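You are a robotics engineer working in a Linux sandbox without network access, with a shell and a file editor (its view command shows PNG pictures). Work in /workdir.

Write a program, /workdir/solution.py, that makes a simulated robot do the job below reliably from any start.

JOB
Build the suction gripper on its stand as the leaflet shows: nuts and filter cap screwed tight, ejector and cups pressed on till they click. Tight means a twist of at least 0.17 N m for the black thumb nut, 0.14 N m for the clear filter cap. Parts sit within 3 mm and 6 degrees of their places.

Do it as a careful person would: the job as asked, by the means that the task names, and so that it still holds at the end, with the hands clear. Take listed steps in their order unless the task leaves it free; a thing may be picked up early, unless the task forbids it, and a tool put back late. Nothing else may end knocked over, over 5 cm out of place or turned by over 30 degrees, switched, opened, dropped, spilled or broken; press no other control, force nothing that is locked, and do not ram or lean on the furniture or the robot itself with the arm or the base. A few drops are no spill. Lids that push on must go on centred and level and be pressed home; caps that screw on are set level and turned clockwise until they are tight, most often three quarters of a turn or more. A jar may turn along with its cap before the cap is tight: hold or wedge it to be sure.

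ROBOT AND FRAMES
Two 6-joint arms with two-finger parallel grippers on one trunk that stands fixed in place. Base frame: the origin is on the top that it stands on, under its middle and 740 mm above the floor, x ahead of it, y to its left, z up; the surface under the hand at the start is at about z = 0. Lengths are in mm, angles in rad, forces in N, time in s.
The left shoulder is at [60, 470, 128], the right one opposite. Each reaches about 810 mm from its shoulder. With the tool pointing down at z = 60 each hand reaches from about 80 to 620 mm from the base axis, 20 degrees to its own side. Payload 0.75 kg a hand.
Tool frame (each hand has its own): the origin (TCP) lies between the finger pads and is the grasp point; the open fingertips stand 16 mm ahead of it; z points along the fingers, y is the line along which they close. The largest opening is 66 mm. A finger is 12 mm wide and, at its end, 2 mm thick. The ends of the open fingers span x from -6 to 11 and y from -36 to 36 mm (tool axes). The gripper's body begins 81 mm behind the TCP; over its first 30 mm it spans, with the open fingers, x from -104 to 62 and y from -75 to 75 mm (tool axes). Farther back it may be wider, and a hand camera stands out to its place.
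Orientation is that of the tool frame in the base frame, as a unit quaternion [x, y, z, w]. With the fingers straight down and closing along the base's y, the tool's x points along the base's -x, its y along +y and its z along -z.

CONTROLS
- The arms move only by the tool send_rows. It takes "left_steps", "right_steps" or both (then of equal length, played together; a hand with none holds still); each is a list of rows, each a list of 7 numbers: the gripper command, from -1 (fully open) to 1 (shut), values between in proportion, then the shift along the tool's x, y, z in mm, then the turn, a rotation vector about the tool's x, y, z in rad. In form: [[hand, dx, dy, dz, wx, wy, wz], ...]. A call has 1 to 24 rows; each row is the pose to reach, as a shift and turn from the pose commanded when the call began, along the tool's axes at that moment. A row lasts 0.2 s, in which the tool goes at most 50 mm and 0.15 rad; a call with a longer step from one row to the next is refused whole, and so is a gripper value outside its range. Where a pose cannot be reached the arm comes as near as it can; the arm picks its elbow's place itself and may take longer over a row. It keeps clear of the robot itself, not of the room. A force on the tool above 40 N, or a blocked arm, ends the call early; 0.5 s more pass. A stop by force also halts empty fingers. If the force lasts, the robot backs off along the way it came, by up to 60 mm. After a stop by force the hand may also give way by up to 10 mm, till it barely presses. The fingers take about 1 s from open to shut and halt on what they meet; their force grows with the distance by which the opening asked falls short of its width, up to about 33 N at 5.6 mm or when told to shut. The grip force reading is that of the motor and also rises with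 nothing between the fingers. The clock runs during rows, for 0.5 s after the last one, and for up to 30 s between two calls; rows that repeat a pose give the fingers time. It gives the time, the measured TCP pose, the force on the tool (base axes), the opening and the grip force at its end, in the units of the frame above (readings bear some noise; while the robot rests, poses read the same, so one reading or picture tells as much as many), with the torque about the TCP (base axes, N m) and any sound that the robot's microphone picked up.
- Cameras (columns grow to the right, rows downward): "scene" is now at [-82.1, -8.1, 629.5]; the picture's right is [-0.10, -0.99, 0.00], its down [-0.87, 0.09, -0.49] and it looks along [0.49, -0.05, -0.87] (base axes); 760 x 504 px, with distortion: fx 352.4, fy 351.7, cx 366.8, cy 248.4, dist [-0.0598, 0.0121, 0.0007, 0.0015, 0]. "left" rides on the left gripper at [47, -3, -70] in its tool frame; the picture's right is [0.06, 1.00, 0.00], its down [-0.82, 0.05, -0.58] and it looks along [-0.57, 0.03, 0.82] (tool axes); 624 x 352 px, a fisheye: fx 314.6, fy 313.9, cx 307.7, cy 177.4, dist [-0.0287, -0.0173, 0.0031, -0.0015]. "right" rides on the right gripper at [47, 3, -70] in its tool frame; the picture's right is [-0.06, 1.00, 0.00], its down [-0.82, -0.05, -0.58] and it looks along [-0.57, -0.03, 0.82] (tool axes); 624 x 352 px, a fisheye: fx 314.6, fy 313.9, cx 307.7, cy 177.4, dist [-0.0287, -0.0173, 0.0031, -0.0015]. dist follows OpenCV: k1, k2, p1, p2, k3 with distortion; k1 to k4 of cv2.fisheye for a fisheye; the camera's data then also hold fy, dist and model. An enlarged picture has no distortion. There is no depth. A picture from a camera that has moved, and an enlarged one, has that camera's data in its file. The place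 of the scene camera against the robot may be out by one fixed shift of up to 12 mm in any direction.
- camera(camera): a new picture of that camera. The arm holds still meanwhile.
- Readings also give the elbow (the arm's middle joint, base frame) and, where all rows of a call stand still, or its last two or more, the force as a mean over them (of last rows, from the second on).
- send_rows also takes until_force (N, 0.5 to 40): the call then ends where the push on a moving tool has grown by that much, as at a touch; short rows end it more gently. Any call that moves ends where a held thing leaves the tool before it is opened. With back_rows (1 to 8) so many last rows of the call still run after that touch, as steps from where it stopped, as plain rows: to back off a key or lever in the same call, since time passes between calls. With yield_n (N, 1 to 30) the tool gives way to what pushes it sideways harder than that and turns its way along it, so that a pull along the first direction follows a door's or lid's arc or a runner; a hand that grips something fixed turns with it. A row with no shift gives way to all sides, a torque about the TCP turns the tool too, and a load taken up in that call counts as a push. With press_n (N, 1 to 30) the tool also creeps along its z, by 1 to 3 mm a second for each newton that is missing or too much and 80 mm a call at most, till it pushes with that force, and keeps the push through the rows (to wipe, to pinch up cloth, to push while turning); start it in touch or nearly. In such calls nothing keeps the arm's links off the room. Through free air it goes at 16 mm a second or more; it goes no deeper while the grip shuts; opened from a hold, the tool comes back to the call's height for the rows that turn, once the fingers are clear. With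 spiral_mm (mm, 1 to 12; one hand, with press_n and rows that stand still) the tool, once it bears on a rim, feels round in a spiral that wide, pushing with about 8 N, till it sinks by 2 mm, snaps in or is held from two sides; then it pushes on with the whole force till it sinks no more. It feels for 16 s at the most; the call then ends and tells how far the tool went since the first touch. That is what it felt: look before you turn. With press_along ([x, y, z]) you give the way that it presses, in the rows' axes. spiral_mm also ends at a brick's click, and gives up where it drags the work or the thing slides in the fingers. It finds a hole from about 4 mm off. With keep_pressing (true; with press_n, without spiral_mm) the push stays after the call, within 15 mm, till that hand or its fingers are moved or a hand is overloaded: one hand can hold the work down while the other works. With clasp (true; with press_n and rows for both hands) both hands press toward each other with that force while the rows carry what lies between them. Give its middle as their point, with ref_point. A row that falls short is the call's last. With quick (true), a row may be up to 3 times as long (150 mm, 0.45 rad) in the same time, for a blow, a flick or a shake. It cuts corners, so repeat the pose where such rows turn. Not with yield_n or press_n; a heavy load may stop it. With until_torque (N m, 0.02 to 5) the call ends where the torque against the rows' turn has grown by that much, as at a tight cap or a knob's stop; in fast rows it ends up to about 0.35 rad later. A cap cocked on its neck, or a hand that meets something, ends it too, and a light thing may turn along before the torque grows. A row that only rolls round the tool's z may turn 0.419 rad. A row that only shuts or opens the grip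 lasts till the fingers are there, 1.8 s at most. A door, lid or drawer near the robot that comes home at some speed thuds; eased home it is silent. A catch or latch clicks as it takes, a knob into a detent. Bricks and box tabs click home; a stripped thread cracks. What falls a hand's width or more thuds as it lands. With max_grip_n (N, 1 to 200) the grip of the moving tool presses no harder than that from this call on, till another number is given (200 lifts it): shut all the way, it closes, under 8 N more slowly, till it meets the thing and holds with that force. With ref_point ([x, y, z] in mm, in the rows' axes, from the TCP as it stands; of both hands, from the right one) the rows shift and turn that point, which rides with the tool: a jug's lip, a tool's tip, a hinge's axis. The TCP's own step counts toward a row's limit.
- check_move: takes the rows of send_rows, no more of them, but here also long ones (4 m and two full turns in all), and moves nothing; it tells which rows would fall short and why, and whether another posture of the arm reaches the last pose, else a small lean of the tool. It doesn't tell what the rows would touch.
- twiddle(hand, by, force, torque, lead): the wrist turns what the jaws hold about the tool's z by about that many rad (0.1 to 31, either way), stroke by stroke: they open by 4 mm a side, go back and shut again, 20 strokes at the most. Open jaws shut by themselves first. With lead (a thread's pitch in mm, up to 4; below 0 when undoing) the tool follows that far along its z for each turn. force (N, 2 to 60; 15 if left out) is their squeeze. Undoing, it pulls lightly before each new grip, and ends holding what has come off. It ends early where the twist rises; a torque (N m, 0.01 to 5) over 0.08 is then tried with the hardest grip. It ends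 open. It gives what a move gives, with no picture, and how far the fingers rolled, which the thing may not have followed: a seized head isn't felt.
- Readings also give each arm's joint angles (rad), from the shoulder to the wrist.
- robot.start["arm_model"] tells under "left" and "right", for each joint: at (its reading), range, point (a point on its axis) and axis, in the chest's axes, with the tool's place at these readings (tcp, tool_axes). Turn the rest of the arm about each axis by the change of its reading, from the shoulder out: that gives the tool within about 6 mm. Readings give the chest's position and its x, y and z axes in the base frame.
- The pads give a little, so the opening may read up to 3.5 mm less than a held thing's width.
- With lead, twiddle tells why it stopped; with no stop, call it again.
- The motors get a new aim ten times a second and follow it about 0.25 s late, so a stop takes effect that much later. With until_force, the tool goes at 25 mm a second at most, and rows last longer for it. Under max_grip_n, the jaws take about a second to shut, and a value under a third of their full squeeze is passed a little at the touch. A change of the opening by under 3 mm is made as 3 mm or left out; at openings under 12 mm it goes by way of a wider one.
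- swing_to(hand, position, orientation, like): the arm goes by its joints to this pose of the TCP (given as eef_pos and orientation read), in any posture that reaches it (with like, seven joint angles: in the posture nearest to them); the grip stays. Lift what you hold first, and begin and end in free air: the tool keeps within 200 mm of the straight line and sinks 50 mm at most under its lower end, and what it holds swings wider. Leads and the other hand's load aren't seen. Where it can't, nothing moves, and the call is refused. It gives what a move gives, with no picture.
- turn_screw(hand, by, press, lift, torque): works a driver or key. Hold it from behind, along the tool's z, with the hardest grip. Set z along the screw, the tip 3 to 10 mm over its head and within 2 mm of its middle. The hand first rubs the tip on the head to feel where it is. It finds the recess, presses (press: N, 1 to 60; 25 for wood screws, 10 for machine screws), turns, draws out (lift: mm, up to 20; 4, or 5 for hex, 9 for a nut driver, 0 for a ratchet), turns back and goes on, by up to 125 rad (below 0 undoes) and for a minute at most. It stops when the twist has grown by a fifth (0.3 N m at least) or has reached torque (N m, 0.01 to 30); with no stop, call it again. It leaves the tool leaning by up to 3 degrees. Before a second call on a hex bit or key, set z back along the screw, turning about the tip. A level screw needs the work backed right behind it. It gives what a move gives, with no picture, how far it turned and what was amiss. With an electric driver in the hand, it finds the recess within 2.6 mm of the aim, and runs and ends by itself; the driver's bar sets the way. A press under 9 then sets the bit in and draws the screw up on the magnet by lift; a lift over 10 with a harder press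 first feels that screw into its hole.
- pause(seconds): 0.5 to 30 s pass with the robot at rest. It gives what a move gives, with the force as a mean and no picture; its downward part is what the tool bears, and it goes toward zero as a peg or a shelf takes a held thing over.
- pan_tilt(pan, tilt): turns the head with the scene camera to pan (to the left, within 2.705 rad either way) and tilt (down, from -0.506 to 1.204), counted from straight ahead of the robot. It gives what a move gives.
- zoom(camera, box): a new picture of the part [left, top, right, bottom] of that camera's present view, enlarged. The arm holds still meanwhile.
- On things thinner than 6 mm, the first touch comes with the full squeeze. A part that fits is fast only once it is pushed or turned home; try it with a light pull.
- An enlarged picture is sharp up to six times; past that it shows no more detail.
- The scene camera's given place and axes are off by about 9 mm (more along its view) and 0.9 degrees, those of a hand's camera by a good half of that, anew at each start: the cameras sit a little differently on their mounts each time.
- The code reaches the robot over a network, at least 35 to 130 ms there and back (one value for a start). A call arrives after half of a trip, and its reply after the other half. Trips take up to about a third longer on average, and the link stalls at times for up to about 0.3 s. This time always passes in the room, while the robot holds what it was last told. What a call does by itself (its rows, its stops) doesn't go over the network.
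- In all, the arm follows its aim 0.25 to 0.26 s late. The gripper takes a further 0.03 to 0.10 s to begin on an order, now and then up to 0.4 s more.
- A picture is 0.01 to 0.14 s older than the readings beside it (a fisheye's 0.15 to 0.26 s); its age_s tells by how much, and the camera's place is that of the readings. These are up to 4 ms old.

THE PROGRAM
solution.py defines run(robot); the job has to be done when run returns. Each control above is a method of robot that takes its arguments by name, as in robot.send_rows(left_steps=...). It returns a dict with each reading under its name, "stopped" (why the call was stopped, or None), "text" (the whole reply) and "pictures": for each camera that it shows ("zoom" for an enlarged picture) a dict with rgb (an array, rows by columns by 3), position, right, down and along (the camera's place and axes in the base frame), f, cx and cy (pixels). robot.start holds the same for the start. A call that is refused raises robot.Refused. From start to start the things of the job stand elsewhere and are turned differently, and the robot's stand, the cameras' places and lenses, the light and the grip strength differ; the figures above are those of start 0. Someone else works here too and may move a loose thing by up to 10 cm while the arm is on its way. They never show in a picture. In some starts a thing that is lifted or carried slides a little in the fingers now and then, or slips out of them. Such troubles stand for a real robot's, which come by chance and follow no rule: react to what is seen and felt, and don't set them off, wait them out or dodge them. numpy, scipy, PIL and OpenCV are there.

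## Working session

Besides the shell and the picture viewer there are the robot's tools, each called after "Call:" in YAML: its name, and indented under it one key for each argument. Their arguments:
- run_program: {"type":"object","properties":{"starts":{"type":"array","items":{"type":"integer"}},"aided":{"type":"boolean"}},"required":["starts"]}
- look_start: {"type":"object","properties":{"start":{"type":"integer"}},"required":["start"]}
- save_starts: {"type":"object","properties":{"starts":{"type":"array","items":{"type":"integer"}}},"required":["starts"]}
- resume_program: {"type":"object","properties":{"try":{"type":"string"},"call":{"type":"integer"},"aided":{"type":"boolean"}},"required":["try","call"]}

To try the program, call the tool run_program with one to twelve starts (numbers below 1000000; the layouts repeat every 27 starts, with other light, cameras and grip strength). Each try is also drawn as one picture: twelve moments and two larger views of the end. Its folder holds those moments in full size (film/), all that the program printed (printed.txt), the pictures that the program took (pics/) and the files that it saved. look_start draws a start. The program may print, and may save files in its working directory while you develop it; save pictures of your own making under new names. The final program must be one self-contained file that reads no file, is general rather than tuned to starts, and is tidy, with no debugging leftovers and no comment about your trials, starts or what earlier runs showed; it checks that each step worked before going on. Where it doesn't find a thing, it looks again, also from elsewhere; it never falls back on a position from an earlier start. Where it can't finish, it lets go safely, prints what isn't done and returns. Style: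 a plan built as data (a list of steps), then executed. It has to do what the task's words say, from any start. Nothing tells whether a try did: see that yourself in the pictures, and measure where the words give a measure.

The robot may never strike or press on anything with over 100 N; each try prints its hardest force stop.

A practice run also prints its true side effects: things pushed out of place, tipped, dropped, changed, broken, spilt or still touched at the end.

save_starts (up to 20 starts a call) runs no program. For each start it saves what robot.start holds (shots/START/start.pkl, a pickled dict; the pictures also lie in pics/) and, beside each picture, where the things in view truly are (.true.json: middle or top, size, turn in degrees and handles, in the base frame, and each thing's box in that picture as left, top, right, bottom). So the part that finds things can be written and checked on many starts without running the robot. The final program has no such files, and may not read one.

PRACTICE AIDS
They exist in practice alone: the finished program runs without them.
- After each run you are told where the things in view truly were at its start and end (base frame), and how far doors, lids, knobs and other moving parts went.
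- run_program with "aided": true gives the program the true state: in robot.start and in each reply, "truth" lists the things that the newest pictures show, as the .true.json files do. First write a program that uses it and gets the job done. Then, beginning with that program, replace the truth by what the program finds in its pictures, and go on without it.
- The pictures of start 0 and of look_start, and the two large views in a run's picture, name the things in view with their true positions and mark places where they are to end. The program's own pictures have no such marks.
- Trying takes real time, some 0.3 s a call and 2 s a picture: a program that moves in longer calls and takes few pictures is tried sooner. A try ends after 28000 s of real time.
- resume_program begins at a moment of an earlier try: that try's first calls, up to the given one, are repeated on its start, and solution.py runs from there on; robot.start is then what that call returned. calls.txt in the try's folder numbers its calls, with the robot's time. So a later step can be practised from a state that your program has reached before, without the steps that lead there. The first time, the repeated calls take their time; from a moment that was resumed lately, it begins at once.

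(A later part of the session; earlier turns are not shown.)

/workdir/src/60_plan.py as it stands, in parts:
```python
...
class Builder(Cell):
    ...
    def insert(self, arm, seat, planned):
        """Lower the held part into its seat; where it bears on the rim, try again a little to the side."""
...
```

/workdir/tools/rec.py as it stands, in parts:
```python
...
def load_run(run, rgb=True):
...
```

View /workdir/start0/pics/000_scene.png

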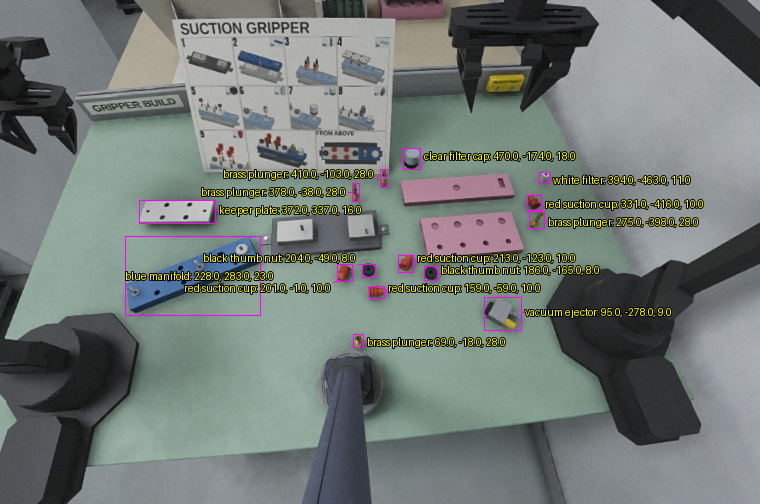

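```bash
cd /workdir; cat tools/lg.sh; cat tools/ed.py; tools/lg.sh 028_start5 0 2000 "settle|move |push|TEXT" | cut -c1-190 | head -150
```

```text
#!/bin/bash
# lg.sh run from to [pattern to drop]
awk -v a=$2 -v b=$3 '{n=substr($1,2)+0; if(n>=a&&n<=b)print}' /workdir/runs/$1/log.txt | grep -v -E "${4:-   settle}" | sed -E 's/ c[0-9]+\]/]/; s/\[ +/[/g; s/  +/ /g; s/-0\. /0 /g; s/ 0\. / 0 /g' | cut -c1-${W:-170}
def sub(f,a,b,n=1):
    import glob
    f=glob.glob('/workdir/src/%s*.py'%f)[0]
    s=open(f).read(); assert a in s,(f,a); open(f,'w').write(s.replace(a,b,n))
def between(f,a,b,new):
    import glob
    f=glob.glob('/workdir/src/%s*.py'%f)[0]
    s=open(f).read(); i=s.index(a); j=s.index(b,i) if b else len(s); open(f,'w').write(s[:i]+new+s[j:])
[395 0s] resumed left [-0.9 -0.7 -2.7 0.2 0.5 0 ]
[395 0s] resumed right [0.6 -0.1 -0.2 0 0.1 0 ]
[395 0s] STEP 10 put Seat(part='filter', place=(101.0, 0.0, 28), depth=12, enough=3.0, clicks=False)
[395 0s] plan right 0.70 [444. -489. 11.] final w 14 tilts [0, 0]
[397 678s] localise 0.94 ['long t'] [-1.6 -2.1 0.6 -0.4 0.2 0.2]
[397 678s] refind filter [0.68] [2.1 -0.4 0 0.5 0.7 0 ]
[401 685s] refind filter [0.74] [1.5 0.5 0.6 -0.4 -1.6 0 ]
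[402 687s] at grip [0 -2.5 0.9 0 0.2 -0.5]
[404 688s] shut 12.70 33.00 [-0.1 -2.4 0.8 0 0.2 -0.5]
[407 691s] measure filter [0.58, 0.6] [0.2 0 -0.4 -0.2 -0.1 0 ] [1.3 0.5 -3.5 -2. 2.9 0 ] 12.70
[409 696s] localise 0.85 ['manifo', 'stand', 'wide t', 'long t', 'keeper'] [0.2 1.5 0.2 0.1 0.2 -0.1]
[409 696s] measure filter [0.59, 0.45] [0.1 -0.4 -1.1 0 0.4 0 ] [-1.1 3.4 -5.4 -39.2 -20.2 -0.5] 12.70
[409 696s] line up [-0.5 -1.3 43.5 -0.1 -0.5 0 ]
[411 699s] localise 0.94 ['manifo', 'stand', 'wide t', 'long t'] [-0.2 -0.1 -0.2 0.1 0 -0.1]
[411 699s] measure filter [0.53, 0.55] [0.3 -0.1 -0.6 0.3 -0.2 0 ] [1.1 0.5 -0.5 1.7 -2.4 0 ] 12.70
[411 699s] line up [0.1 0.6 22.8 0.7 -0.7 0 ]
[413 701s] localise 0.95 ['manifo', 'stand', 'wide t', 'long t'] [-0.2 -0.5 -0.2 -0.1 -0.1 0.1]
[413 701s] measure filter [0.53, 0.4] [0.1 -0.1 -0.3 -0.1 0.1 0 ] [-7.8 13.6 9.6 23.5 14.9 -0.2] 12.70
[413 701s] line up [0.3 -0.2 15.2 -0.7 0.4 0 ]
[415 705s] sunk [0.7 -0.4 3.6 -0.5 0.4 0 ] [-1.1, -1.2, 6.4]
[416 705s] localise 0.86 ['manifo', 'stand', 'wide t', 'long t'] [0.4 0.1 -0.9 -0.2 0.2 0.1]
[416 705s] measure filter [0.53, 0.4] [0.3 -0.1 -0.4 0.2 -0.4 0 ] [-6. 10.5 4.2 22.6 14.1 -0.3] 12.70
[416 705s] seen [1. -0.3 2.7 -0.4 -0.1 0 ]
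[419 710s] press 8 [0.4 1.3 9.4] [-0.1 -0.1 -1.6 0.1 -0.1 0 ] 12.70
[420 710s] localise 0.84 ['manifo', 'stand', 'wide t', 'long t'] [-0.2 0.1 0.4 0.1 -0.1 -0.1]
[420 710s] measure filter [0.53, 0.42] [0.2 -0.2 -0.7 0.1 -0.1 0 ] [-3.7 9.9 2. 23.8 8.7 0 ] 12.70
[420 710s] pressed [1. -0.5 0.9 -0.3 0.1 0 ]
[421 712s] press 12 [-0.9 -0.8 7.6] [0.1 0 -0.2 0 0.1 0 ] 12.70
[422 712s] localise 0.84 ['manifo', 'stand', 'wide t', 'long t'] [0. 0 0.1 0 0 0 ]
[422 712s] measure filter [0.53, 0.42] [0.1 -0.4 -0.9 -0.1 0.3 0 ] [-3.3 9.6 1.7 23.5 7.8 -0.1] 12.70
[422 712s] pressed [0.8 -0.7 0.7 -0.5 0.4 0 ]
[423 715s] press 16 [1.5 1. 15.6] [0 -0.1 -2.6 -0.2 0.4 0 ] 12.50
[424 715s] localise 0.84 ['manifo', 'stand', 'wide t', 'long t'] [-0.2 -0.1 -0.1 0.1 -0.1 -0.1]
[424 715s] measure filter [0.63, 0.63] [0.3 0 -0.8 0.8 -0.5 0 ] [0.5 -0.1 -0.9 0.6 -0.7 0 ] 12.50
[424 715s] pressed [0.6 -0.6 -1.8 0.3 -0.2 0 ]
[425 717s] press 20 [1.2 0.6 18.3] [0.2 0 -0.4 0 0.2 0 ] 12.50
[426 717s] localise 0.84 ['manifo', 'stand', 'wide t', 'long t'] [-0.1 0 -0.1 0 0 0 ]
[426 717s] measure filter [0.63, 0.62] [0.5 -0.1 -0.7 0.4 -0.9 0 ] [1.2 0 -0.8 0.7 -2.8 0 ] 12.50
[426 717s] pressed [0.7 -0.7 -1.7 0 -0.7 0 ]
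[427 720s] press 24 [-0.5 -1.5 23.4] [0.1 0 -0.6 0.1 0.1 -0.4] 12.50
[428 720s] localise 0.84 ['manifo', 'stand', 'wide t', 'long t'] [0.1 -0.1 0.2 0 0 0 ]
[428 720s] measure filter [0.63, 0.63] [0.6 0 -0.3 0.2 -1.5 0 ] [1.1 0.1 -0.4 0.6 -2.8 0 ] 12.50
[428 720s] pressed [0.7 -0.5 -1.5 -0.2 -1.3 0 ]
[429 722s] press 28 [0.4 1. 25.1] [0.3 -0.4 -1. 0 0.2 -0.2] 12.50
[430 722s] localise 0.83 ['manifo', 'stand', 'wide t', 'long t'] [0.2 0 -0.3 0 0. 0 ]
[430 722s] measure filter [0.63, 0.63] [0.2 0.1 0.4 0.8 -0.4 0 ] [1.4 0.1 0.7 0.5 -3.7 0 ] 12.50
[430 722s] pressed [0.3 -0.5 -1.9 0.4 -0.2 0 ]
[431 724s] press 0 [-2.4 -0.4 1.7] [0.3 -0.3 -0.4 0 0.1 0 ] 12.50
[434 728s] localise 0.88 ['manifo', 'stand', 'wide t', 'long t', 'keeper'] [0.6 0 0.1 -0.1 0.1 0 ]
[434 728s] refind filter [0.59] [0.3 -0.6 0 -0.5 0.5 0 ]
[434 728s] seated [0.2 -0.7 -2.3 -0.5 0.5 0 ]
[434 728s] STEP 11 put Seat(part='cup', place=(-68.0, -16.0, 54), depth=9, enough=10, clicks=True)
[434 728s] plan right 2.63 [368. -247. 24.] final w 21 tilts [43, 45]
[436 733s] localise 0.89 ['manifo', 'stand', 'wide t', 'long t', 'keeper'] [-1. -0.7 0.1 0.1 -0.3 0.2]
[436 733s] refind cup [0.64] [0.8 -0.4 -0.7 0.2 0 -0.6]
[438 736s] refind cup [0.8] [0.1 0 -0.1 0.1 0 0.2]
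[439 738s] at grip [2.2 -0.5 1.6 -0.2 0.1 -0.3]
[441 740s] shut 16.40 7.70 [1. 0.7 1. 0.1 0.1 0 ]
[444 742s] measure cup [0.5, 0.47] [1.3 0.4 1.8 0.1 0 0.3] [-1.7 0.6 1.9 0.2 0 1.4] 15.90
[447 749s] localise 0.80 ['manifo', 'stand', 'long t', 'keeper'] [1.2 0.8 1.5 0 0.1 -0.4]
[447 749s] measure cup [0.49, 0.49] [-0.7 0.6 -0.7 0.3 -0.3 0 ] [-0.7 0.6 -0.6 0.3 -0.3 0 ] 16.90
[447 749s] line up [-0.8 -0.1 28.9 -0.6 0.2 0 ]
[451 756s] localise 0.74 ['manifo', 'stand', 'keeper'] [0. 0.1 -1.2 -0.2 -0.1 0.1]
[451 756s] measure cup [0.67, 0.67] [-1. -0.2 -0.5 -0.6 -0.5 0 ] [-1. -0.2 -0.5 -0.6 -0.5 0 ] 19.50
[451 756s] line up [0.1 -0.9 17.9 -1.2 -0.4 0 ]
[453 759s] localise 0.73 ['manifo', 'stand', 'keeper'] [0. 0.2 0.7 0 -0.1 0 ]
[453 759s] measure cup [0.67, 0.67] [-0.9 -0.2 -0.6 -0.5 -0.4 0 ] [-0.9 -0.2 -0.6 -0.5 -0.4 0 ] 19.50
[453 759s] line up [0. 0.8 13.7 0.2 0.1 0 ]
[455 764s] sunk [3.2 2. 7.8 0.9 -0.8 0 ] [-0.7, -0.9, 6.7]
[456 764s] localise 0.73 ['manifo', 'stand', 'keeper'] [-1. 0.2 -1.2 -0.1 -0.9 0.1]
[456 764s] measure cup [0.66, 0.66] [-1. -0.2 -0.6 -0.5 -0.5 0 ] [-1. -0.2 -0.6 -0.6 -0.5 0 ] 19.50
[456 764s] seen [1.9 2.2 6.6 0.7 -1.7 0 ]
[459 768s] press 8 [-0.6 1.2 11.5] [-0.4 -0.6 -1.2 -0.2 0.2 0 ] 19.20
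[460 768s] localise 0.73 ['manifo', 'stand', 'keeper'] [0.9 -0.2 -0.2 0.1 0.4 0.1]
[460 768s] measure cup [0.67, 0.67] [-1. -0.1 -0.6 -0.6 -0.4 0 ] [-1. -0.1 -0.5 -0.6 -0.4 0 ] 19.20
[460 768s] pressed [1.8 0.6 5.2 0.5 -1. 0 ]
[461 770s] press 12 [-1.2 -2.4 9.8] [-0.6 -0.1 -0.4 -0.2 0 -0.1] 19.20
[462 770s] localise 0.76 ['manifo', 'stand', 'keeper'] [-0.2 0 0.7 0 0.4 -0.1]
[462 770s] measure cup [0.68, 0.68] [-1. -0.1 -0.5 -0.6 -0.4 0 ] [-1. -0.1 -0.5 -0.6 -0.4 0 ] 19.20
[462 770s] pressed [0.6 0.3 5.3 0.3 -0.6 0 ]
[463 773s] press 16 [0.3 -0.3 17. ] [0.3 -0.1 -1.1 -0.1 0.1 0.1] 19.20
[464 773s] localise 0.75 ['manifo', 'stand', 'keeper'] [0.1 0 -0.2 0 0.1 0 ]
[464 773s] measure cup [0.67, 0.67] [-1. -0.1 -0.5 -0.6 -0.5 0 ] [-1. -0.1 -0.5 -0.6 -0.4 0 ] 19.20
[464 773s] pressed [0.5 0.2 4.2 0.2 -0.5 0 ]
[465 775s] press 20 [1. 0.4 16.6] [0.3 -0.5 -4.3 -0.3 0.2 0 ] 19.20
[466 775s] localise 0.74 ['manifo', 'stand', 'keeper'] [0 0 -0.3 0.1 0 -0.3]
[466 775s] measure cup [0.65, 0.66] [-1. -0.1 -0.5 -0.6 -0.4 0 ] [-1. -0.1 -0.5 -0.7 -0.4 0 ] 19.20
[466 775s] pressed [0.3 0 -0.3 -0.1 -0.3 0 ]
[467 778s] press 0 [-0.9 0.9 1.1] [0.4 -0.2 -0.2 0 0. -0.4] 19.20
[470 782s] localise 0.82 ['manifo', 'stand', 'long t', 'keeper'] [0.6 -0.2 0.7 -0.1 0.2 0.1]
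[470 782s] refind cup [0.74] [0.5 0.2 0.2 -0.2 -0.2 0 ]
[470 782s] seated [0.6 0.1 -0.3 -0.2 -0.2 0 ]
[470 782s] STEP 12 put Seat(part='cup', place=(-68.0, 16.0, 54), depth=9, enough=10, clicks=True)
[470 782s] plan right 3.93 [405. -137. 10.] final w 21 tilts [43, 45]
[473 789s] localise 0.80 ['manifo', 'stand', 'long t', 'keeper'] [-1. -1.2 -0.4 -0.1 -0.5 -0.1]
[473 789s] refind cup [0.69] [1.4 0.1 -0.2 -0.1 0 -0.8]
[475 791s] refind cup [0.79] [0.1 -0.3 0.3 -0.2 0 0 ]
[476 794s] at grip [0.1 -0.5 0.8 0.3 -0.1 -0.1]
[478 796s] shut 16.90 7.50 [0. -1.4 -1. 0.1 0.1 -0.2]
[481 798s] measure cup [0.57, 0.57] [-0.8 0.8 -0.5 -2.1 -0.1 -0.9] [0.3 2.9 -3.7 -7.2 -0.2 -0.5] 16.40
[484 805s] localise 0.71 ['manifo', 'stand', 'wide t', 'long t', 'keeper'] [-0.4 0.1 -0.6 -0.1 -0.4 -0.2]
[484 805s] measure cup [0.5, 0.6] [0.1 0 -0.9 0.4 -0.2 0 ] [-2.8 3.1 -4.1 6.8 5.2 0 ] SLIPPED 16.40
[484 805s] line up [-2.9 1.2 32. 5. 3.3 0 ]
[487 810s] localise 0.79 ['manifo', 'stand', 'keeper'] [-0.7 0.3 -0.6 0.3 -0.4 -0.2]
[487 810s] measure cup [0.83, 0.72] [2.3 -2.2 6. -3.7 -2.4 0 ] [0.2 -0.2 2.8 -0.7 0.8 0 ] 20.00
[487 810s] line up [2.1 -2.6 24.4 -3.6 -2.9 0 ]
[490 815s] localise 0.87 ['manifo', 'stand', 'keeper'] [-1.5 -1.3 0.2 -0.1 -0.9 0.1]
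[490 815s] measure cup [0.8, 0.81] [2.7 -2.6 5.7 -3.8 -2.8 -0.1] [3.3 -3.2 4.7 -6.1 -5.3 -0.1] 20.00
[490 815s] line up [-1.1 -1.7 10.9 -0.1 -1.3 0 ]
[493 820s] localise 0.87 ['manifo', 'stand', 'keeper'] [-1.5 0.2 0.7 0.1 -0.9 -0.1]
[493 820s] measure cup [0.73, 0.79] [0.4 -0.2 2.5 -0.2 0.4 0 ] [3.4 -3.3 4.7 -6.1 -5.5 -0.2] SLIPPED 20.00
[493 820s] line up [-0.7 -0.5 12.1 -2.2 -3.7 0 ]
[494 823s] sunk [0. 1.3 11.3 -1.3 -3.3 -0.1] [0.9, 0.0, 7.3]
[495 823s] localise 0.85 ['manifo', 'stand', 'keeper'] [-1. -1. 0 0. -0.7 0 ]
[495 823s] measure cup [0.78, 0.7] [-0.4 -0.3 0.2 -0.4 0.8 0 ] [-3.2 2.8 -1.9 5.2 6.6 0.2] 20.00
[495 823s] seen [-0.9 -0.2 11.3 -1.7 -3.3 0 ]
[497 825s] localise 0.80 ['manifo', 'stand', 'wide t', 'long t', 'keeper'] [0. 0.1 -0.6 0 0 -0.2]
[497 825s] measure cup [0.8, 0.76] [-0.2 -0.1 0.3 -0.1 0.5 0 ] [-3.4 2.7 -1.6 5. 6.9 0 ] 20.00
[497 825s] line up [-1.5 -1.6 15.1 -2. -3.3 0 ]
[501 832s] localise 0.82 ['manifo', 'stand', 'keeper'] [-0.8 0.6 4.1 0.3 -0.6 -0.3]
[501 832s] measure cup [0.76, 0.76] [-0.3 -0.3 0.2 -0.5 0.8 0 ] [-0.3 -0.3 0.2 -0.5 0.8 0 ] 20.00
[501 832s] line up [0.1 -0.1 15.1 0 -0.3 0 ]
[502 835s] sunk [0.5 1.5 14.9 0.9 -0.2 0.1] [-0.6, -1.0, 6.0]
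[503 835s] localise 0.82 ['manifo', 'stand', 'keeper'] [-1.1 -1.5 -1.7 -0.1 -0.7 -0.2]
[503 835s] measure cup [0.75, 0.69] [-0.4 -0.3 0.2 -0.4 0.8 0 ] [-3.3 2.7 -1.6 5.1 6.6 0.2] 20.00
[503 835s] seen [-0.3 -0.3 12.9 0.8 -0.8 0 ]
[505 837s] localise 0.83 ['manifo', 'stand', 'wide t', 'long t', 'keeper'] [-0.7 -0.1 0 0 -0.5 0.4]
[505 837s] measure cup [0.79, 0.78] [-0.2 -0.2 0.2 -0.2 0.4 0 ] [-3.5 2.7 -1.6 5. 7. 0.2] 20.00
[505 837s] line up [-0.4 -1.3 13.4 0.2 -2. 0 ]
[509 844s] localise 0.79 ['manifo', 'stand', 'keeper'] [-2.4 -0.3 0.9 0 -1.4 -0.1]
[509 844s] measure cup [0.74, 0.74] [-0.3 -0.3 0.2 -0.4 0.7 0 ] [-0.3 -0.3 0.2 -0.4 0.8 0 ] 20.00
[509 844s] line up [-1.9 0 14.2 0.3 -1.3 0 ]
[511 847s] localise 0.76 ['manifo', 'stand', 'keeper'] [-2.1 -1.2 0.8 0 -1.6 0 ]
[511 847s] measure cup [0.75, 0.72] [-0.3 -0.3 0.2 -0.4 0.8 0 ] [-1.1 2.3 0.8 6.2 3.1 0.2] 20.00
[511 847s] line up [-1.8 -1. 14.1 -0.1 -1.1 0 ]
[515 857s] sunk [0.3 -1.5 14.1 0.5 0.4 -0.1] [0.4, -1.6, 5.7]
[516 857s] localise 0.55 ['manifo', 'stand', 'keeper'] [2.3 0.1 1.1 -0.1 -1.4 0.7]
[516 857s] measure cup [0.76, 0.73] [-0.9 -0.1 0.4 0 2.1 0 ] [-2.3 2.1 0.8 5.5 5.9 0.2] 20.00
[516 857s] seen [2.6 -1.9 14.9 0.8 0.3 0 ]
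[518 858s] localise 0.55 ['manifo', 'stand', 'wide t', 'long t', 'keeper'] [-1.3 -0.5 0.3 -0.1 -0.6 0 ]
[518 858s] measure cup [0.76, 0.76] [-0.9 0.1 0.3 0.3 1.8 0 ] [-3.3 2.3 -0.9 4.5 6.8 0.1] 20.00
[518 858s] line up [2.6 -4.4 15.5 0.5 -0.9 0 ]
[522 866s] localise 0.56 ['manifo', 'stand', 'keeper'] [-2.1 0.1 1.7 -0.1 -1.4 -0.1]
[522 866s] measure cup [0.76, 0.77] [-0.8 0 0.3 0.2 2. 0 ] [-1.9 0.5 3.1 3.3 7. 0.1] 20.00
[522 866s] line up [-0.4 0.5 15.3 -0.1 -1.5 0 ]
[524 870s] sunk [1.5 2. 7.9 0.9 -0.8 -0.3] [1.8, 1.4, 6.3]
[525 870s] localise 0.54 ['manifo', 'stand', 'keeper'] [-1.4 -0.6 1.4 -0.2 -1.5 0 ]
[525 870s] measure cup [0.81, 0.83] [-1.1 0.4 1.8 2.4 3.7 0.2] [-1.8 -0.1 2. 1.3 5.7 0.1] 20.30
[525 870s] seen [0.7 1.4 10.4 2.7 -0.8 0 ]
[527 872s] localise 0.51 ['manifo', 'stand', 'wide t', 'long t', 'keeper'] [0 -0.1 0.3 0 -0.1 -0.1]
```

```bash
cd /workdir; cat tools/replay.py; cat tools/rec.py; cat tools/lib.py | head -60
```

```text
# replays a run's recorded replies through that run's own solution.py (or the present one), in /tmp/rp
import sys, os, pickle, glob, cv2, numpy as np, types
sys.path.insert(0,'/workdir/tools')
from rec import load_run, truth
class End(BaseException): pass
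class Fake:
    class Refused(Exception): pass
    def __init__(s, run, upto=10**9):
        s.start, s.calls = load_run(run, False); s.k=0; s.upto=upto
    def __getattr__(s, name):
        def call(**kw):
            if s.k>=len(s.calls) or s.calls[s.k][0]>s.upto: raise End()
            n, nm, k0, r = s.calls[s.k]; s.k+=1
            if nm!=name: print('diverged at',n,nm,name); raise End()
            r=dict(r); r['pictures']={c:dict(p,rgb=cv2.imread(p['file'])[:,:,::-1]) for c,p in r['pictures'].items()}
            return r
        return call
def load(run, own=True):
    os.makedirs('/tmp/rp',exist_ok=True); os.chdir('/tmp/rp'); os.system('rm -rf /tmp/rp/*')
    m=types.ModuleType('sol'); f=f'/workdir/runs/{run}/solution.py' if own else '/workdir/solution.py'
    sys.modules['sol']=m
    exec(compile(open(f).read(),f,'exec'),m.__dict__); m.show0=m.show; m.show=lambda *a:None
    return m
def play(m, run, upto=10**9):
    try: m.run(Fake(run,upto))
    except End: pass
# loads a run's records, with pictures
import pickle, glob, json, os, cv2, numpy as np
def load_run(run, rgb=True):
    d=f'/workdir/runs/{run}'; f=open(d+'/rec.pkl','rb'); start=pickle.load(f); calls=[]
    while True:
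        try: calls.append(pickle.load(f))
        except Exception: break
    files=sorted(x for x in glob.glob(d+'/pics/*.png') if not os.path.basename(x).startswith('000'))
    k=0
    for n,name,kw,r in calls:
        for key,p in r['pictures'].items():
            if k<len(files):
                p['file']=files[k]
                if rgb: p['rgb']=cv2.imread(files[k])[:,:,::-1]
            k+=1
    return start,calls
def truth(s):
    t=[]
    for c in ('scene','left','right'): t+=json.load(open(f'/workdir/shots/{s%27}/pics/000_{c}.true.json'))['things']
    return list({(x['name'],tuple(x['centre'])):x for x in t}.values())
import glob, pickle, sys, os, time
_upto=os.environ.get('UPTO','99')
for _f in sorted(glob.glob('/workdir/src/[0-9][0-9]_*.py')):
    if os.path.basename(_f)[:2]<=_upto: exec(compile(open(_f).read(),_f,'exec'))
np.set_printoptions(linewidth=200,suppress=True,precision=2)
def load_pics(run):
    L=pickle.load(open(f'/workdir/runs/{run}/log.pkl','rb'))
    out={}
    for e in L:
        if e['tag']=='pic':
            e['path']=f'/workdir/runs/{run}/'+e['file']; out[int(e['file'][1:4])]=e
    return out
def campose(m):
    return frame(Rotation.from_matrix(np.c_[m['right'],m['down'],m['along']]).as_matrix(),m['position'])
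def mkview(e,**kw):
    p=dict(e['meta']); p['rgb']=cv2.imread(e['path'])[:,:,::-1]
    v=View(p,campose(p),**kw); v.e=e; return v
def overlay(view,bodies,others=(),k=1,gain=1.0):
    im=np.clip(view.rgb[:,:,::-1]*gain,0,255).astype(np.uint8).copy()
    if k!=1: im=cv2.resize(im,None,fx=k,fy=k,interpolation=cv2.INTER_CUBIC)
    for b in bodies:
        P,uv,n,pt=view.edges(b,(*bodies,*others))
        if not len(P): continue
        pl,st=view.steps_across(uv,n,3); ok=((np.abs(pl)<1.2)&(st>0)).any(1)
        for u,o in zip(uv,ok): cv2.circle(im,tuple((((u+0.5)*k-0.5)*16).astype(int)),20,(0,255,0) if o else (255,0,255),-1,cv2.LINE_AA,4)
    return im
def montage(ims,cols,path='/tmp/a.png',w=None):
    if w: ims=[cv2.resize(i,(w,int(i.shape[0]*w/i.shape[1])),interpolation=cv2.INTER_AREA) for i in ims]
    h=max(i.shape[0] for i in ims); w=max(i.shape[1] for i in ims)
    M=np.zeros((h*((len(ims)+cols-1)//cols),w*cols,3),np.uint8)
    for k,i in enumerate(ims): M[h*(k//cols):h*(k//cols)+i.shape[0],w*(k%cols):w*(k%cols)+i.shape[1]]=i
    cv2.imwrite(path,M)
```

```bash
cd /workdir; python3 - <<'E'
import sys; sys.path.insert(0,'tools')
from rec import load_run
for run in ('028_start5','027_start5','020_start0'):
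    s,c=load_run(run,False)
    n=[x for x in c if 'truth' in x[3]]
    print(run,len(c),len(n), [ (x[1]) for x in n[:8]])
    if n:
        z=[x for x in n if x[1]=='zoom'][12]
        print(z[0], z[3]['pictures']['zoom']['f'])
        for t in z[3]['truth']: print(t)
E
python3 -c "
import cv2,glob
f=sorted(glob.glob('/workdir/runs/028_start5/pics/*.png'))
print(len(f),[cv2.imread(x).shape for x in f[:6]])"; du -sh runs; df -h . | tail -1
```

```text
028_start5 458 0 []
027_start5 57 0 []
020_start0 317 0 []
186 [(624, 624, 3), (624, 624, 3), (624, 624, 3), (624, 624, 3), (624, 624, 3), (624, 624, 3)]
1.5G	runs
/dev/vda        252G  3.1G   79G   4% /
```

```bash
cd /workdir; python3 - <<'E'
import sys,glob,os; sys.path.insert(0,'tools')
from rec import load_run
for d in sorted(glob.glob('runs/*'))[::-1]:
    run=os.path.basename(d)
    if not os.path.exists(d+'/rec.pkl'): continue
    try: s,c=load_run(run,False)
    except Exception as e: continue
    n=[x for x in c if 'truth' in x[3]]
    if n:
        print(run,len(c),len(n), [ (x[1]) for x in n[:8]])
        z=[x for x in n if x[1]=='zoom' and x[2]['camera']!='scene'][-3]
        print(z[0], z[3]['pictures']['zoom']['f'])
        for t in z[3]['truth']: print(t)
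        break
E
python3 -c "
import cv2,glob
f=sorted(glob.glob('/workdir/runs/028_start5/pics/*.png'))
print(set([cv2.imread(x).shape for x in f]))"; head -c 1500 shots/0/pics/000_right.true.json
```

```text
024_start5 196 196 ['send_rows', 'send_rows', 'zoom', 'send_rows', 'send_rows', 'zoom', 'send_rows', 'send_rows']
401 403.8
{'name': 'blue manifold', 'centre': [295.0, -22.0, 51.0], 'size': [242.0, 56.0, 46.0], 'yaw': -90.0, 'tilt': 0, 'foot_top_z': [28.0, 74.0]}
{'name': 'keeper plate', 'centre': [295.0, 21.0, 55.0], 'size': [148.0, 52.0, 8.0], 'yaw': 90.0, 'tilt': 0, 'foot_top_z': [51.0, 59.0]}
{'name': 'white filter', 'centre': [446.0, -490.0, 11.0], 'size': [14.0, 14.0, 22.0], 'yaw': -97.0, 'tilt': 0, 'foot_top_z': [0.0, 22.0]}
{'name': 'brass plunger', 'centre': [279.0, 46.0, 64.0], 'size': [16.0, 16.0, 55.0], 'yaw': 145.0, 'tilt': 0, 'foot_top_z': [36.0, 91.0]}
{'name': 'brass plunger', 'centre': [311.0, -4.0, 64.0], 'size': [16.0, 16.0, 55.0], 'yaw': -9.0, 'tilt': 0, 'foot_top_z': [36.0, 91.0]}
{'name': 'brass plunger', 'centre': [279.0, -4.0, 64.0], 'size': [16.0, 16.0, 55.0], 'yaw': -146.0, 'tilt': 0, 'foot_top_z': [36.0, 91.0]}
{'name': 'brass plunger', 'centre': [311.0, 46.0, 64.0], 'size': [16.0, 16.0, 55.0], 'yaw': 139.0, 'tilt': 0, 'foot_top_z': [36.0, 91.0]}
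{'name': 'black thumb nut', 'centre': [295.0, -40.0, 72.0], 'size': [24.0, 24.0, 15.0], 'yaw': -94.0, 'tilt': 0, 'foot_top_z': [65.0, 80.0]}
{'name': 'black thumb nut', 'centre': [295.0, 82.0, 72.0], 'size': [24.0, 24.0, 15.0], 'yaw': 140.0, 'tilt': 0, 'foot_top_z': [65.0, 80.0]}
{'name': 'clear filter cap', 'centre': [205.0, -436.0, 18.0], 'size': [33.0, 33.0, 36.0], 'yaw': 4.0, 'tilt': 0, 'foot_top_z': [0.0, 36.0]}
{'name': 'vacuum ejector', 'centre': [452.0, -397.0, 28.0], 'size': [18.0, 40.0, 56.0], 'yaw': -6.0, 'tilt': 0, 'foot_top_z': [0.0, 56.0]}
{'name': 'red suction cup', 'centre': [147.0, -270.0, 10.0], 'size': [22.0, 22.0, 27.0], 'yaw': 26.0, 'tilt': 88, 'foot_top_z': [-1.0, 22.0]}
{'name': 'red suction cup', 'centre': [318.0, -436.0, 10.0], 'size': [22.0, 22.0, 27.0], 'yaw': 108.0, 'tilt': 88, 'foot_top_z': [-1.0, 22.0]}
{'name': 'red suction cup', 'centre': [369.0, -248.0, 24.0], 'size': [22.0, 22.0, 27.0], 'yaw': 85.0, 'tilt': 88, 'foot_top_z': [13.0, 36.0]}
{'name': 'red suction cup', 'centre': [405.0, -138.0, 10.0], 'size': [22.0, 22.0, 27.0], 'yaw': 91.0, 'tilt': 88, 'foot_top_z': [-1.0, 22.0]}
{'name': 'plunger holder', 'centre': [260.0, -310.0, 9.0], 'size': [190.0, 90.0, 18.0], 'yaw': -90.0, 'tilt': 0, 'foot_top_z': [0.0, 18.0]}
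{(624, 624, 3), (505, 760, 3)}
{"time_s": 0.0, "things": [{"name": "blue manifold", "centre": [228.0, 283.0, 23.0], "size": [242.0, 56.0, 46.0], "yaw": -70.0, "tilt": 0, "foot_top_z": [0.0, 46.0], "box": [530, -41, 633, 89]}, {"name": "keeper plate", "centre": [372.0, 337.0, 16.0], "size": [148.0, 52.0, 8.0], "yaw": -95.0, "tilt": 0, "foot_top_z": [12.0, 20.0], "box": [583, 80, 632, 127]}, {"name": "white filter", "centre": [394.0, -463.0, 11.0], "size": [14.0, 14.0, 22.0], "yaw": 176.0, "tilt": 0, "foot_top_z": [0.0, 22.0], "box": [152, 143, 166, 157]}, {"name": "brass plunger", "centre": [378.0, -38.0, 28.0], "size": [16.0, 16.0, 55.0], "yaw": 132.0, "tilt": 0, "foot_top_z": [0.0, 55.0], "box": [450, 100, 472, 119]}, {"name": "brass plunger", "centre": [69.0, -18.0, 28.0], "size": [16.0, 16.0, 55.0], "yaw": -166.0, "tilt": 0, "foot_top_z": [0.0, 55.0], "box": [433, -126, 480, -92]}, {"name": "brass plunger", "centre": [410.0, -103.0, 28.0], "size": [16.0, 16.0, 55.0], "yaw": -139.0, "tilt": 0, "foot_top_z": [0.0, 55.0], "box": [406, 125, 419, 145]}, {"name": "brass plunger", "centre": [275.0, -398.0, 28.0], "size": [16.0, 16.0, 55.0], "yaw": -137.0, "tilt": 0, "foot_top_z": [0.0, 55.0], "box": [159, 56, 182, 73]}, {"name": "black thumb nut", "centre": [186.0, -165.0, 8.0], "size": [24.0, 24.0, 15.0], "yaw": 23.0, "tilt": 0, "foot_top_z": [0.0, 15.0], "box": [340, -48, 363, -26]}, {"name": "black thumb nut", "centre": [204.0, -49.0, 8.0], "size": [24.0, 24.0, 15.0], "yaw": 32.0, "tilt": 0, "foot_top_z": [
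```

```bash
cd /workdir; grep -h -E "stroke|height" runs/02[3-7]_start5/log.txt | sed -E 's/ c[0-9]+\]/]/; s/  +/ /g' | cut -c1-200 | head -70
```

```text
 r = roll(arm, 2.6 - arm.aim[5], 0.4 if stroke < 6 else 0.15, until_torque=0.1); rep('turn', r)
[407 698s] stroke 0 2.48 [0.]
[409 699s] height 5.83
[413 709s] stroke 1 2.48 [0.]
[415 710s] height 4.76
[419 721s] stroke 2 2.48 [0.]
[421 722s] height 4.01
[425 732s] stroke 3 2.49 [0.]
[427 733s] height 3.71
[431 744s] stroke 4 2.48 [0.]
[433 745s] height 2.68
[437 755s] stroke 5 2.48 [0.]
[439 756s] height 1.70
[443 766s] stroke 6 2.49 [0.]
[445 768s] height 1.63
[453 783s] stroke 7 0.80 [ 0. 20. 24. 23. 29.]
[455 784s] height 0.99
[471 823s] stroke 0 2.49 [0.]
[473 824s] height 6.33
[483 844s] stroke 1 2.49 [0.]
[485 846s] height 4.98
[489 856s] stroke 2 2.49 [0.]
[491 858s] height 4.26
[495 868s] stroke 3 2.49 [0.]
[497 869s] height 3.35
[501 880s] stroke 4 2.49 [0.]
[503 881s] height 2.74
[516 909s] stroke 5 2.49 [0.]
[518 911s] height 2.38
[529 933s] stroke 6 2.49 [0.]
[531 935s] height 0.84
[545 960s] stroke 7 0.66 [ 0. 22. 25. 26.]
[547 961s] height 1.82
[614 1076s] stroke 0 2.49 [0.]
[616 1077s] height 3.86
[620 1088s] stroke 1 2.48 [0.]
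[622 1089s] height 2.85
[626 1099s] stroke 2 2.48 [0.]
[628 1100s] height 2.65
[637 1117s] stroke 3 1.42 [ 0. 15. 18. 18. 24. 25.]
[639 1118s] height 1.48
```

```bash
cd /workdir; python3 - <<'E'
import sys; sys.path.insert(0,'tools')
from rec import load_run
import numpy as np
for run in ('024_start5','025_start5'):
    s,c=load_run(run,False)
    k=0
    for n,name,kw,r in c:
        if name=='send_rows':
            side='left' if 'left_steps' in kw else 'right'
            st=np.array(kw[side+'_steps'])
            if np.abs(st[:,1:6]).max()==0 and np.abs(st[:,6]).max()>0:
                k+=1
                if k<60: print(run[:3],n,side,'grip',round(st[0,0],2),'roll',round(st[-1,6],2),'j6',r[side+'_joint angles'][-1],'T',r[side+'_torque'][2],'F',r[side+'_wrist_force'],'gf',r[side+'_grip_force'],(r['stopped'] or '')[:30])
E
```

```text
024 405 right grip 1.0 roll 4.95 j6 2.592 T 0.09 F [0.6, 2.0, 2.5] gf 33.1 
024 408 right grip 0.03 roll -5.2 j6 -2.592 T -0.04 F [-1.3, -2.3, 1.0] gf 0.1 
024 410 right grip 1.0 roll 5.2 j6 2.587 T 0.01 F [0.1, 1.0, 2.5] gf 33.1 
024 413 right grip 0.03 roll -5.2 j6 -2.588 T -0.05 F [-0.6, -1.3, -0.3] gf 0.0 
024 415 right grip 1.0 roll 5.2 j6 2.585 T 0.08 F [-1.7, -0.8, 0.9] gf 32.7 
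024 418 right grip 0.03 roll -5.2 j6 -2.587 T 0.0 F [1.4, 2.0, -0.3] gf 0.1 
024 420 right grip 1.0 roll 5.2 j6 2.588 T 0.03 F [-0.5, 0.9, 0.1] gf 32.9 
024 423 right grip 0.03 roll -5.2 j6 -2.59 T -0.04 F [-0.6, -0.6, 0.0] gf 0.2 
024 425 right grip 1.0 roll 5.2 j6 2.587 T 0.06 F [-0.5, 1.8, -0.1] gf 33.0 
024 428 right grip 0.03 roll -5.2 j6 -2.588 T -0.03 F [0.5, 0.9, 0.3] gf 0.1 
024 430 right grip 1.0 roll 5.2 j6 2.59 T 0.06 F [0.2, 2.0, 0.3] gf 33.2 
024 433 right grip 0.03 roll -5.2 j6 -2.585 T -0.01 F [0.4, 0.2, 0.5] gf 0.0 
024 435 right grip 1.0 roll 5.2 j6 2.594 T 0.07 F [0.2, 2.7, 0.2] gf 33.0 
024 438 right grip 0.03 roll -5.2 j6 -2.592 T -0.02 F [-0.6, 0.5, -1.4] gf 0.1 
024 440 right grip 1.0 roll 5.2 j6 -0.571 T -0.17 F [-0.7, -0.1, -0.9] gf 33.5 stopped in row 11 (right hand)
024 442 right grip 1.0 roll 0.02 j6 -0.572 T 0.1 F [0.8, 0.4, 3.4] gf 33.0 
024 444 right grip 1.0 roll 0.02 j6 -0.555 T 0.18 F [0.3, -0.1, 0.5] gf 33.3 
024 446 right grip 1.0 roll 0.02 j6 -0.536 T 0.16 F [1.1, 1.6, 3.0] gf 32.3 
024 448 right grip 1.0 roll 0.02 j6 -0.524 T 0.2 F [0.7, 1.1, 0.3] gf 32.8 
024 450 right grip 1.0 roll 0.02 j6 -0.503 T 0.22 F [1.4, 0.4, 1.0] gf 32.7 
024 452 right grip 1.0 roll 0.02 j6 -0.48 T 0.25 F [0.9, 0.4, 1.0] gf 33.1 
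024 454 right grip 1.0 roll 0.02 j6 -0.464 T 0.24 F [0.9, 0.0, -0.4] gf 32.7 
024 456 right grip 1.0 roll 0.02 j6 -0.438 T 0.19 F [0.2, 0.2, -0.1] gf 33.2 
024 458 right grip 1.0 roll 0.02 j6 -0.421 T 0.28 F [1.2, -0.1, 1.0] gf 33.6 
024 460 right grip 1.0 roll 0.02 j6 -0.401 T 0.24 F [2.2, 0.5, 0.9] gf 32.9 
024 462 right grip 1.0 roll 0.02 j6 -0.379 T 0.27 F [0.7, 0.8, 1.0] gf 32.7 
024 464 right grip 1.0 roll 0.02 j6 -0.365 T 0.3 F [0.5, 0.9, 1.6] gf 33.2 
024 466 right grip 1.0 roll 0.02 j6 -0.344 T 0.28 F [-0.2, -0.1, 1.3] gf 32.6 
024 468 right grip 1.0 roll 0.02 j6 -0.325 T 0.27 F [1.0, 0.8, 0.5] gf 32.8 
024 470 right grip 1.0 roll 0.02 j6 -0.305 T 0.3 F [1.6, 0.1, 1.3] gf 33.2 
024 472 right grip 1.0 roll 0.02 j6 -0.281 T 0.3 F [1.8, 1.3, 0.1] gf 33.1 
024 474 right grip 1.0 roll 0.1 j6 -0.18 T 0.36 F [0.5, 0.4, 1.2] gf 33.0 
024 476 right grip 1.0 roll 0.1 j6 -0.077 T 0.32 F [0.4, -0.2, 0.8] gf 33.3 
024 478 right grip 1.0 roll 0.1 j6 0.023 T 0.28 F [0.9, 1.6, -0.6] gf 33.6 
024 480 right grip 1.0 roll 0.1 j6 0.126 T 0.19 F [0.9, 0.1, -0.3] gf 32.8 
024 482 right grip 1.0 roll 0.1 j6 0.223 T 0.14 F [0.7, 0.6, -0.4] gf 33.0 
024 484 right grip 1.0 roll 0.1 j6 0.319 T 0.3 F [1.5, 0.9, -0.2] gf 33.2 
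024 486 right grip 1.0 roll 0.1 j6 0.421 T 0.3 F [0.9, -1.0, -0.2] gf 33.3 
024 488 right grip 1.0 roll 0.1 j6 0.522 T 0.26 F [1.3, 1.5, 3.1] gf 32.7 
024 504 left grip 1.0 roll 5.11 j6 -2.578 T 0.05 F [0.0, 0.5, 3.4] gf 16.1 
024 507 left grip 0.03 roll -5.2 j6 2.597 T -0.04 F [-0.4, 0.7, -0.2] gf 0.1 
024 509 left grip 1.0 roll 5.2 j6 -2.581 T 0.05 F [-1.5, 0.4, -0.5] gf 12.5 
024 512 left grip 0.03 roll -5.2 j6 2.59 T -0.09 F [-1.1, 0.0, 0.4] gf 0.0 
024 514 left grip 1.0 roll 5.2 j6 -2.583 T 0.06 F [1.5, -1.3, 0.1] gf 16.1 
024 517 left grip 0.03 roll -5.2 j6 2.59 T -0.05 F [0.0, -0.3, 0.5] gf 0.0 
024 519 left grip 1.0 roll 5.2 j6 -2.58 T 0.05 F [0.5, -1.5, -0.6] gf 15.9 
024 522 left grip 0.03 roll -5.2 j6 2.592 T -0.01 F [-0.4, 0.7, 0.1] gf 0.1 
024 524 left grip 1.0 roll 5.2 j6 -2.581 T 0.01 F [0.1, -0.6, 0.0] gf 16.2 
024 527 left grip 0.03 roll -5.2 j6 2.59 T 0.0 F [0.7, -0.7, 0.7] gf 0.0 
024 529 left grip 1.0 roll 5.2 j6 -2.585 T 0.05 F [-0.3, -1.0, 1.8] gf 16.1 
024 532 left grip 0.03 roll -5.2 j6 2.588 T 0.01 F [-0.6, 0.7, -0.5] gf 0.0 
024 534 left grip 1.0 roll 5.2 j6 -2.581 T 0.04 F [0.3, -0.8, -0.1] gf 15.4 
024 537 left grip 0.03 roll -5.2 j6 2.594 T 0.03 F [-0.7, 1.2, -0.6] gf 0.1 
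024 539 left grip 1.0 roll 5.2 j6 1.058 T -0.14 F [0.1, -0.5, -0.6] gf 13.0 stopped in row 8 (left hand): 
024 541 left grip 1.0 roll 0.02 j6 1.059 T 0.08 F [-0.6, -0.1, 1.4] gf 13.0 
024 543 left grip 1.0 roll 0.02 j6 1.042 T 0.12 F [0.1, -0.3, 3.6] gf 12.5 
024 545 left grip 1.0 roll 0.02 j6 1.019 T 0.16 F [0.8, -0.9, 0.2] gf 13.3 
024 547 left grip 1.0 roll 0.02 j6 1.002 T 0.16 F [0.5, 0.1, -0.1] gf 12.6 
024 549 left grip 1.0 roll 0.02 j6 0.979 T 0.12 F [0.0, -1.0, -0.2] gf 12.3 
025 407 left grip 1.0 roll 5.01 j6 -2.484 T 0.04 F [0.6, -1.2, 1.6] gf 33.0 
025 410 left grip 0.02 roll -5.0 j6 2.491 T -0.03 F [-0.2, 0.6, 0.1] gf 0.0 
025 413 left grip 1.0 roll 5.0 j6 -2.478 T 0.06 F [0.7, -0.5, 1.5] gf 32.7 
025 416 left grip 0.02 roll -5.0 j6 2.492 T -0.03 F [-0.1, -0.2, -0.3] gf 0.0 
025 419 left grip 1.0 roll 5.0 j6 -2.48 T 0.08 F [0.6, 0.7, 0.7] gf 33.0 
025 422 left grip 0.02 roll -5.0 j6 2.498 T -0.04 F [0.0, 0.0, -0.1] gf 0.1 
025 425 left grip 1.0 roll 5.0 j6 -2.489 T 0.02 F [-1.2, -0.1, -0.4] gf 33.1 
025 428 left grip 0.02 roll -5.0 j6 2.492 T -0.05 F [0.2, 0.7, 0.1] gf 0.1 
025 431 left grip 1.0 roll 5.0 j6 -2.48 T 0.06 F [0.6, -1.1, 0.7] gf 32.8 
025 434 left grip 0.02 roll -5.0 j6 2.492 T -0.06 F [0.8, -0.2, 0.0] gf 0.1 
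025 437 left grip 1.0 roll 5.0 j6 -2.482 T 0.04 F [0.7, -0.4, 0.4] gf 32.7 
025 440 left grip 0.02 roll -5.0 j6 2.492 T -0.03 F [0.3, -2.3, 0.8] gf 0.1 
025 443 left grip 1.0 roll 5.0 j6 -2.487 T 0.05 F [-0.2, -1.4, -0.5] gf 33.1 
025 446 left grip 0.02 roll -5.0 j6 2.492 T 0.02 F [0.0, 0.6, 0.0] gf 0.0 
025 449 left grip 1.0 roll 5.0 j6 -0.628 T -0.22 F [0.6, -0.3, 0.2] gf 33.6 stopped in row 12 (left hand):
025 450 left grip 1.0 roll 0.05 j6 -0.649 T 0.2 F [0.8, -0.5, 0.9] gf 32.8 
025 451 left grip 1.0 roll 0.05 j6 -0.698 T 0.24 F [1.7, -0.5, 1.2] gf 32.5 
025 452 left grip 1.0 roll 0.05 j6 -0.747 T 0.23 F [0.6, -0.9, 0.5] gf 32.8 
025 453 left grip 1.0 roll 0.05 j6 -0.796 T 0.29 F [2.2, -2.0, -0.3] gf 32.8 
025 471 right grip 1.0 roll 5.0 j6 2.487 T 0.05 F [-1.1, -0.4, 4.0] gf 33.2 
025 474 right grip 0.02 roll -5.0 j6 -2.485 T -0.02 F [-1.4, -1.5, -0.6] gf 0.0 
025 483 right grip 1.0 roll 5.01 j6 2.487 T 0.07 F [0.7, 1.7, 5.4] gf 33.4 
025 486 right grip 0.02 roll -5.0 j6 -2.487 T 0.02 F [-1.6, -1.9, -0.1] gf 0.0 
025 489 right grip 1.0 roll 5.0 j6 2.494 T 0.08 F [-0.5, -0.5, 2.4] gf 32.9 
025 492 right grip 0.02 roll -5.0 j6 -2.487 T -0.04 F [-0.1, 1.4, -0.2] gf 0.1 
025 495 right grip 1.0 roll 5.0 j6 2.489 T 0.04 F [-0.6, 1.7, 1.3] gf 33.2 
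025 498 right grip 0.02 roll -5.0 j6 -2.492 T -0.04 F [0.1, 0.6, 0.8] gf 0.1 
025 501 right grip 1.0 roll 5.0 j6 2.487 T 0.08 F [1.1, 0.5, -0.6] gf 33.1 
025 504 right grip 0.02 roll -5.0 j6 -2.484 T 0.0 F [-0.8, 0.3, 0.0] gf 0.0 
025 516 right grip 1.0 roll 5.01 j6 2.491 T 0.06 F [0.2, 1.1, 6.2] gf 32.8 
025 519 right grip 0.02 roll -5.0 j6 -2.496 T -0.01 F [0.0, -0.6, 1.1] gf 0.2 
025 529 right grip 1.0 roll 5.01 j6 2.492 T 0.04 F [1.1, 2.0, 2.5] gf 33.3 
025 532 right grip 0.02 roll -5.0 j6 -2.487 T -0.02 F [-0.2, -1.6, -0.3] gf 0.0 
025 542 right grip 1.0 roll 5.01 j6 0.553 T -0.27 F [0.1, -0.2, 0.4] gf 32.8 stopped in row 12 (right hand)
025 543 right grip 1.0 roll 0.05 j6 0.572 T 0.22 F [0.4, 0.3, -0.9] gf 33.3 
025 544 right grip 1.0 roll 0.05 j6 0.618 T 0.25 F [0.2, 0.1, 0.0] gf 33.2 
025 545 right grip 1.0 roll 0.05 j6 0.665 T 0.26 F [0.4, -0.1, -2.7] gf 32.7 
025 614 right grip 1.0 roll 5.01 j6 2.485 T 0.08 F [-1.0, 1.5, -0.2] gf 33.1 
025 617 right grip -0.2 roll -5.0 j6 -2.489 T -0.01 F [0.0, -0.6, -0.7] gf 0.0 
025 620 right grip 1.0 roll 5.0 j6 2.48 T 0.08 F [0.9, 1.8, 1.4] gf 32.8 
025 623 right grip -0.2 roll -5.0 j6 -2.489 T -0.02 F [-0.3, -0.2, 0.1] gf 0.0 
025 626 right grip 1.0 roll 5.0 j6 2.478 T 0.09 F [-0.1, 0.7, 0.0] gf 32.5 
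025 629 right grip -0.2 roll -5.0 j6 -2.487 T 0.0 F [0.0, 0.6, -0.1] gf 0.0 
025 632 right grip 1.0 roll 5.0 j6 1.194 T -0.16 F [1.0, -0.6, 0.5] gf 33.1 stopped in row 14 (right hand)
025 633 right grip 1.0 roll 0.05 j6 1.222 T 0.15 F [0.3, -1.0, 0.5] gf 33.1 
025 634 right grip 1.0 roll 0.05 j6 1.271 T 0.18 F [-1.2, -1.0, -0.4] gf 33.5 
025 635 right grip 1.0 roll 0.05 j6 1.321 T 0.18 F [0.2, -0.9, 0.5] gf 33.1 
025 636 right grip 1.0 roll 0.05 j6 1.37 T 0.24 F [0.1, -2.0, 0.0] gf 32.6 
025 637 right grip 1.0 roll 0.05 j6 1.421 T 0.25 F [-0.6, -0.5, 0.0] gf 33.6 
```

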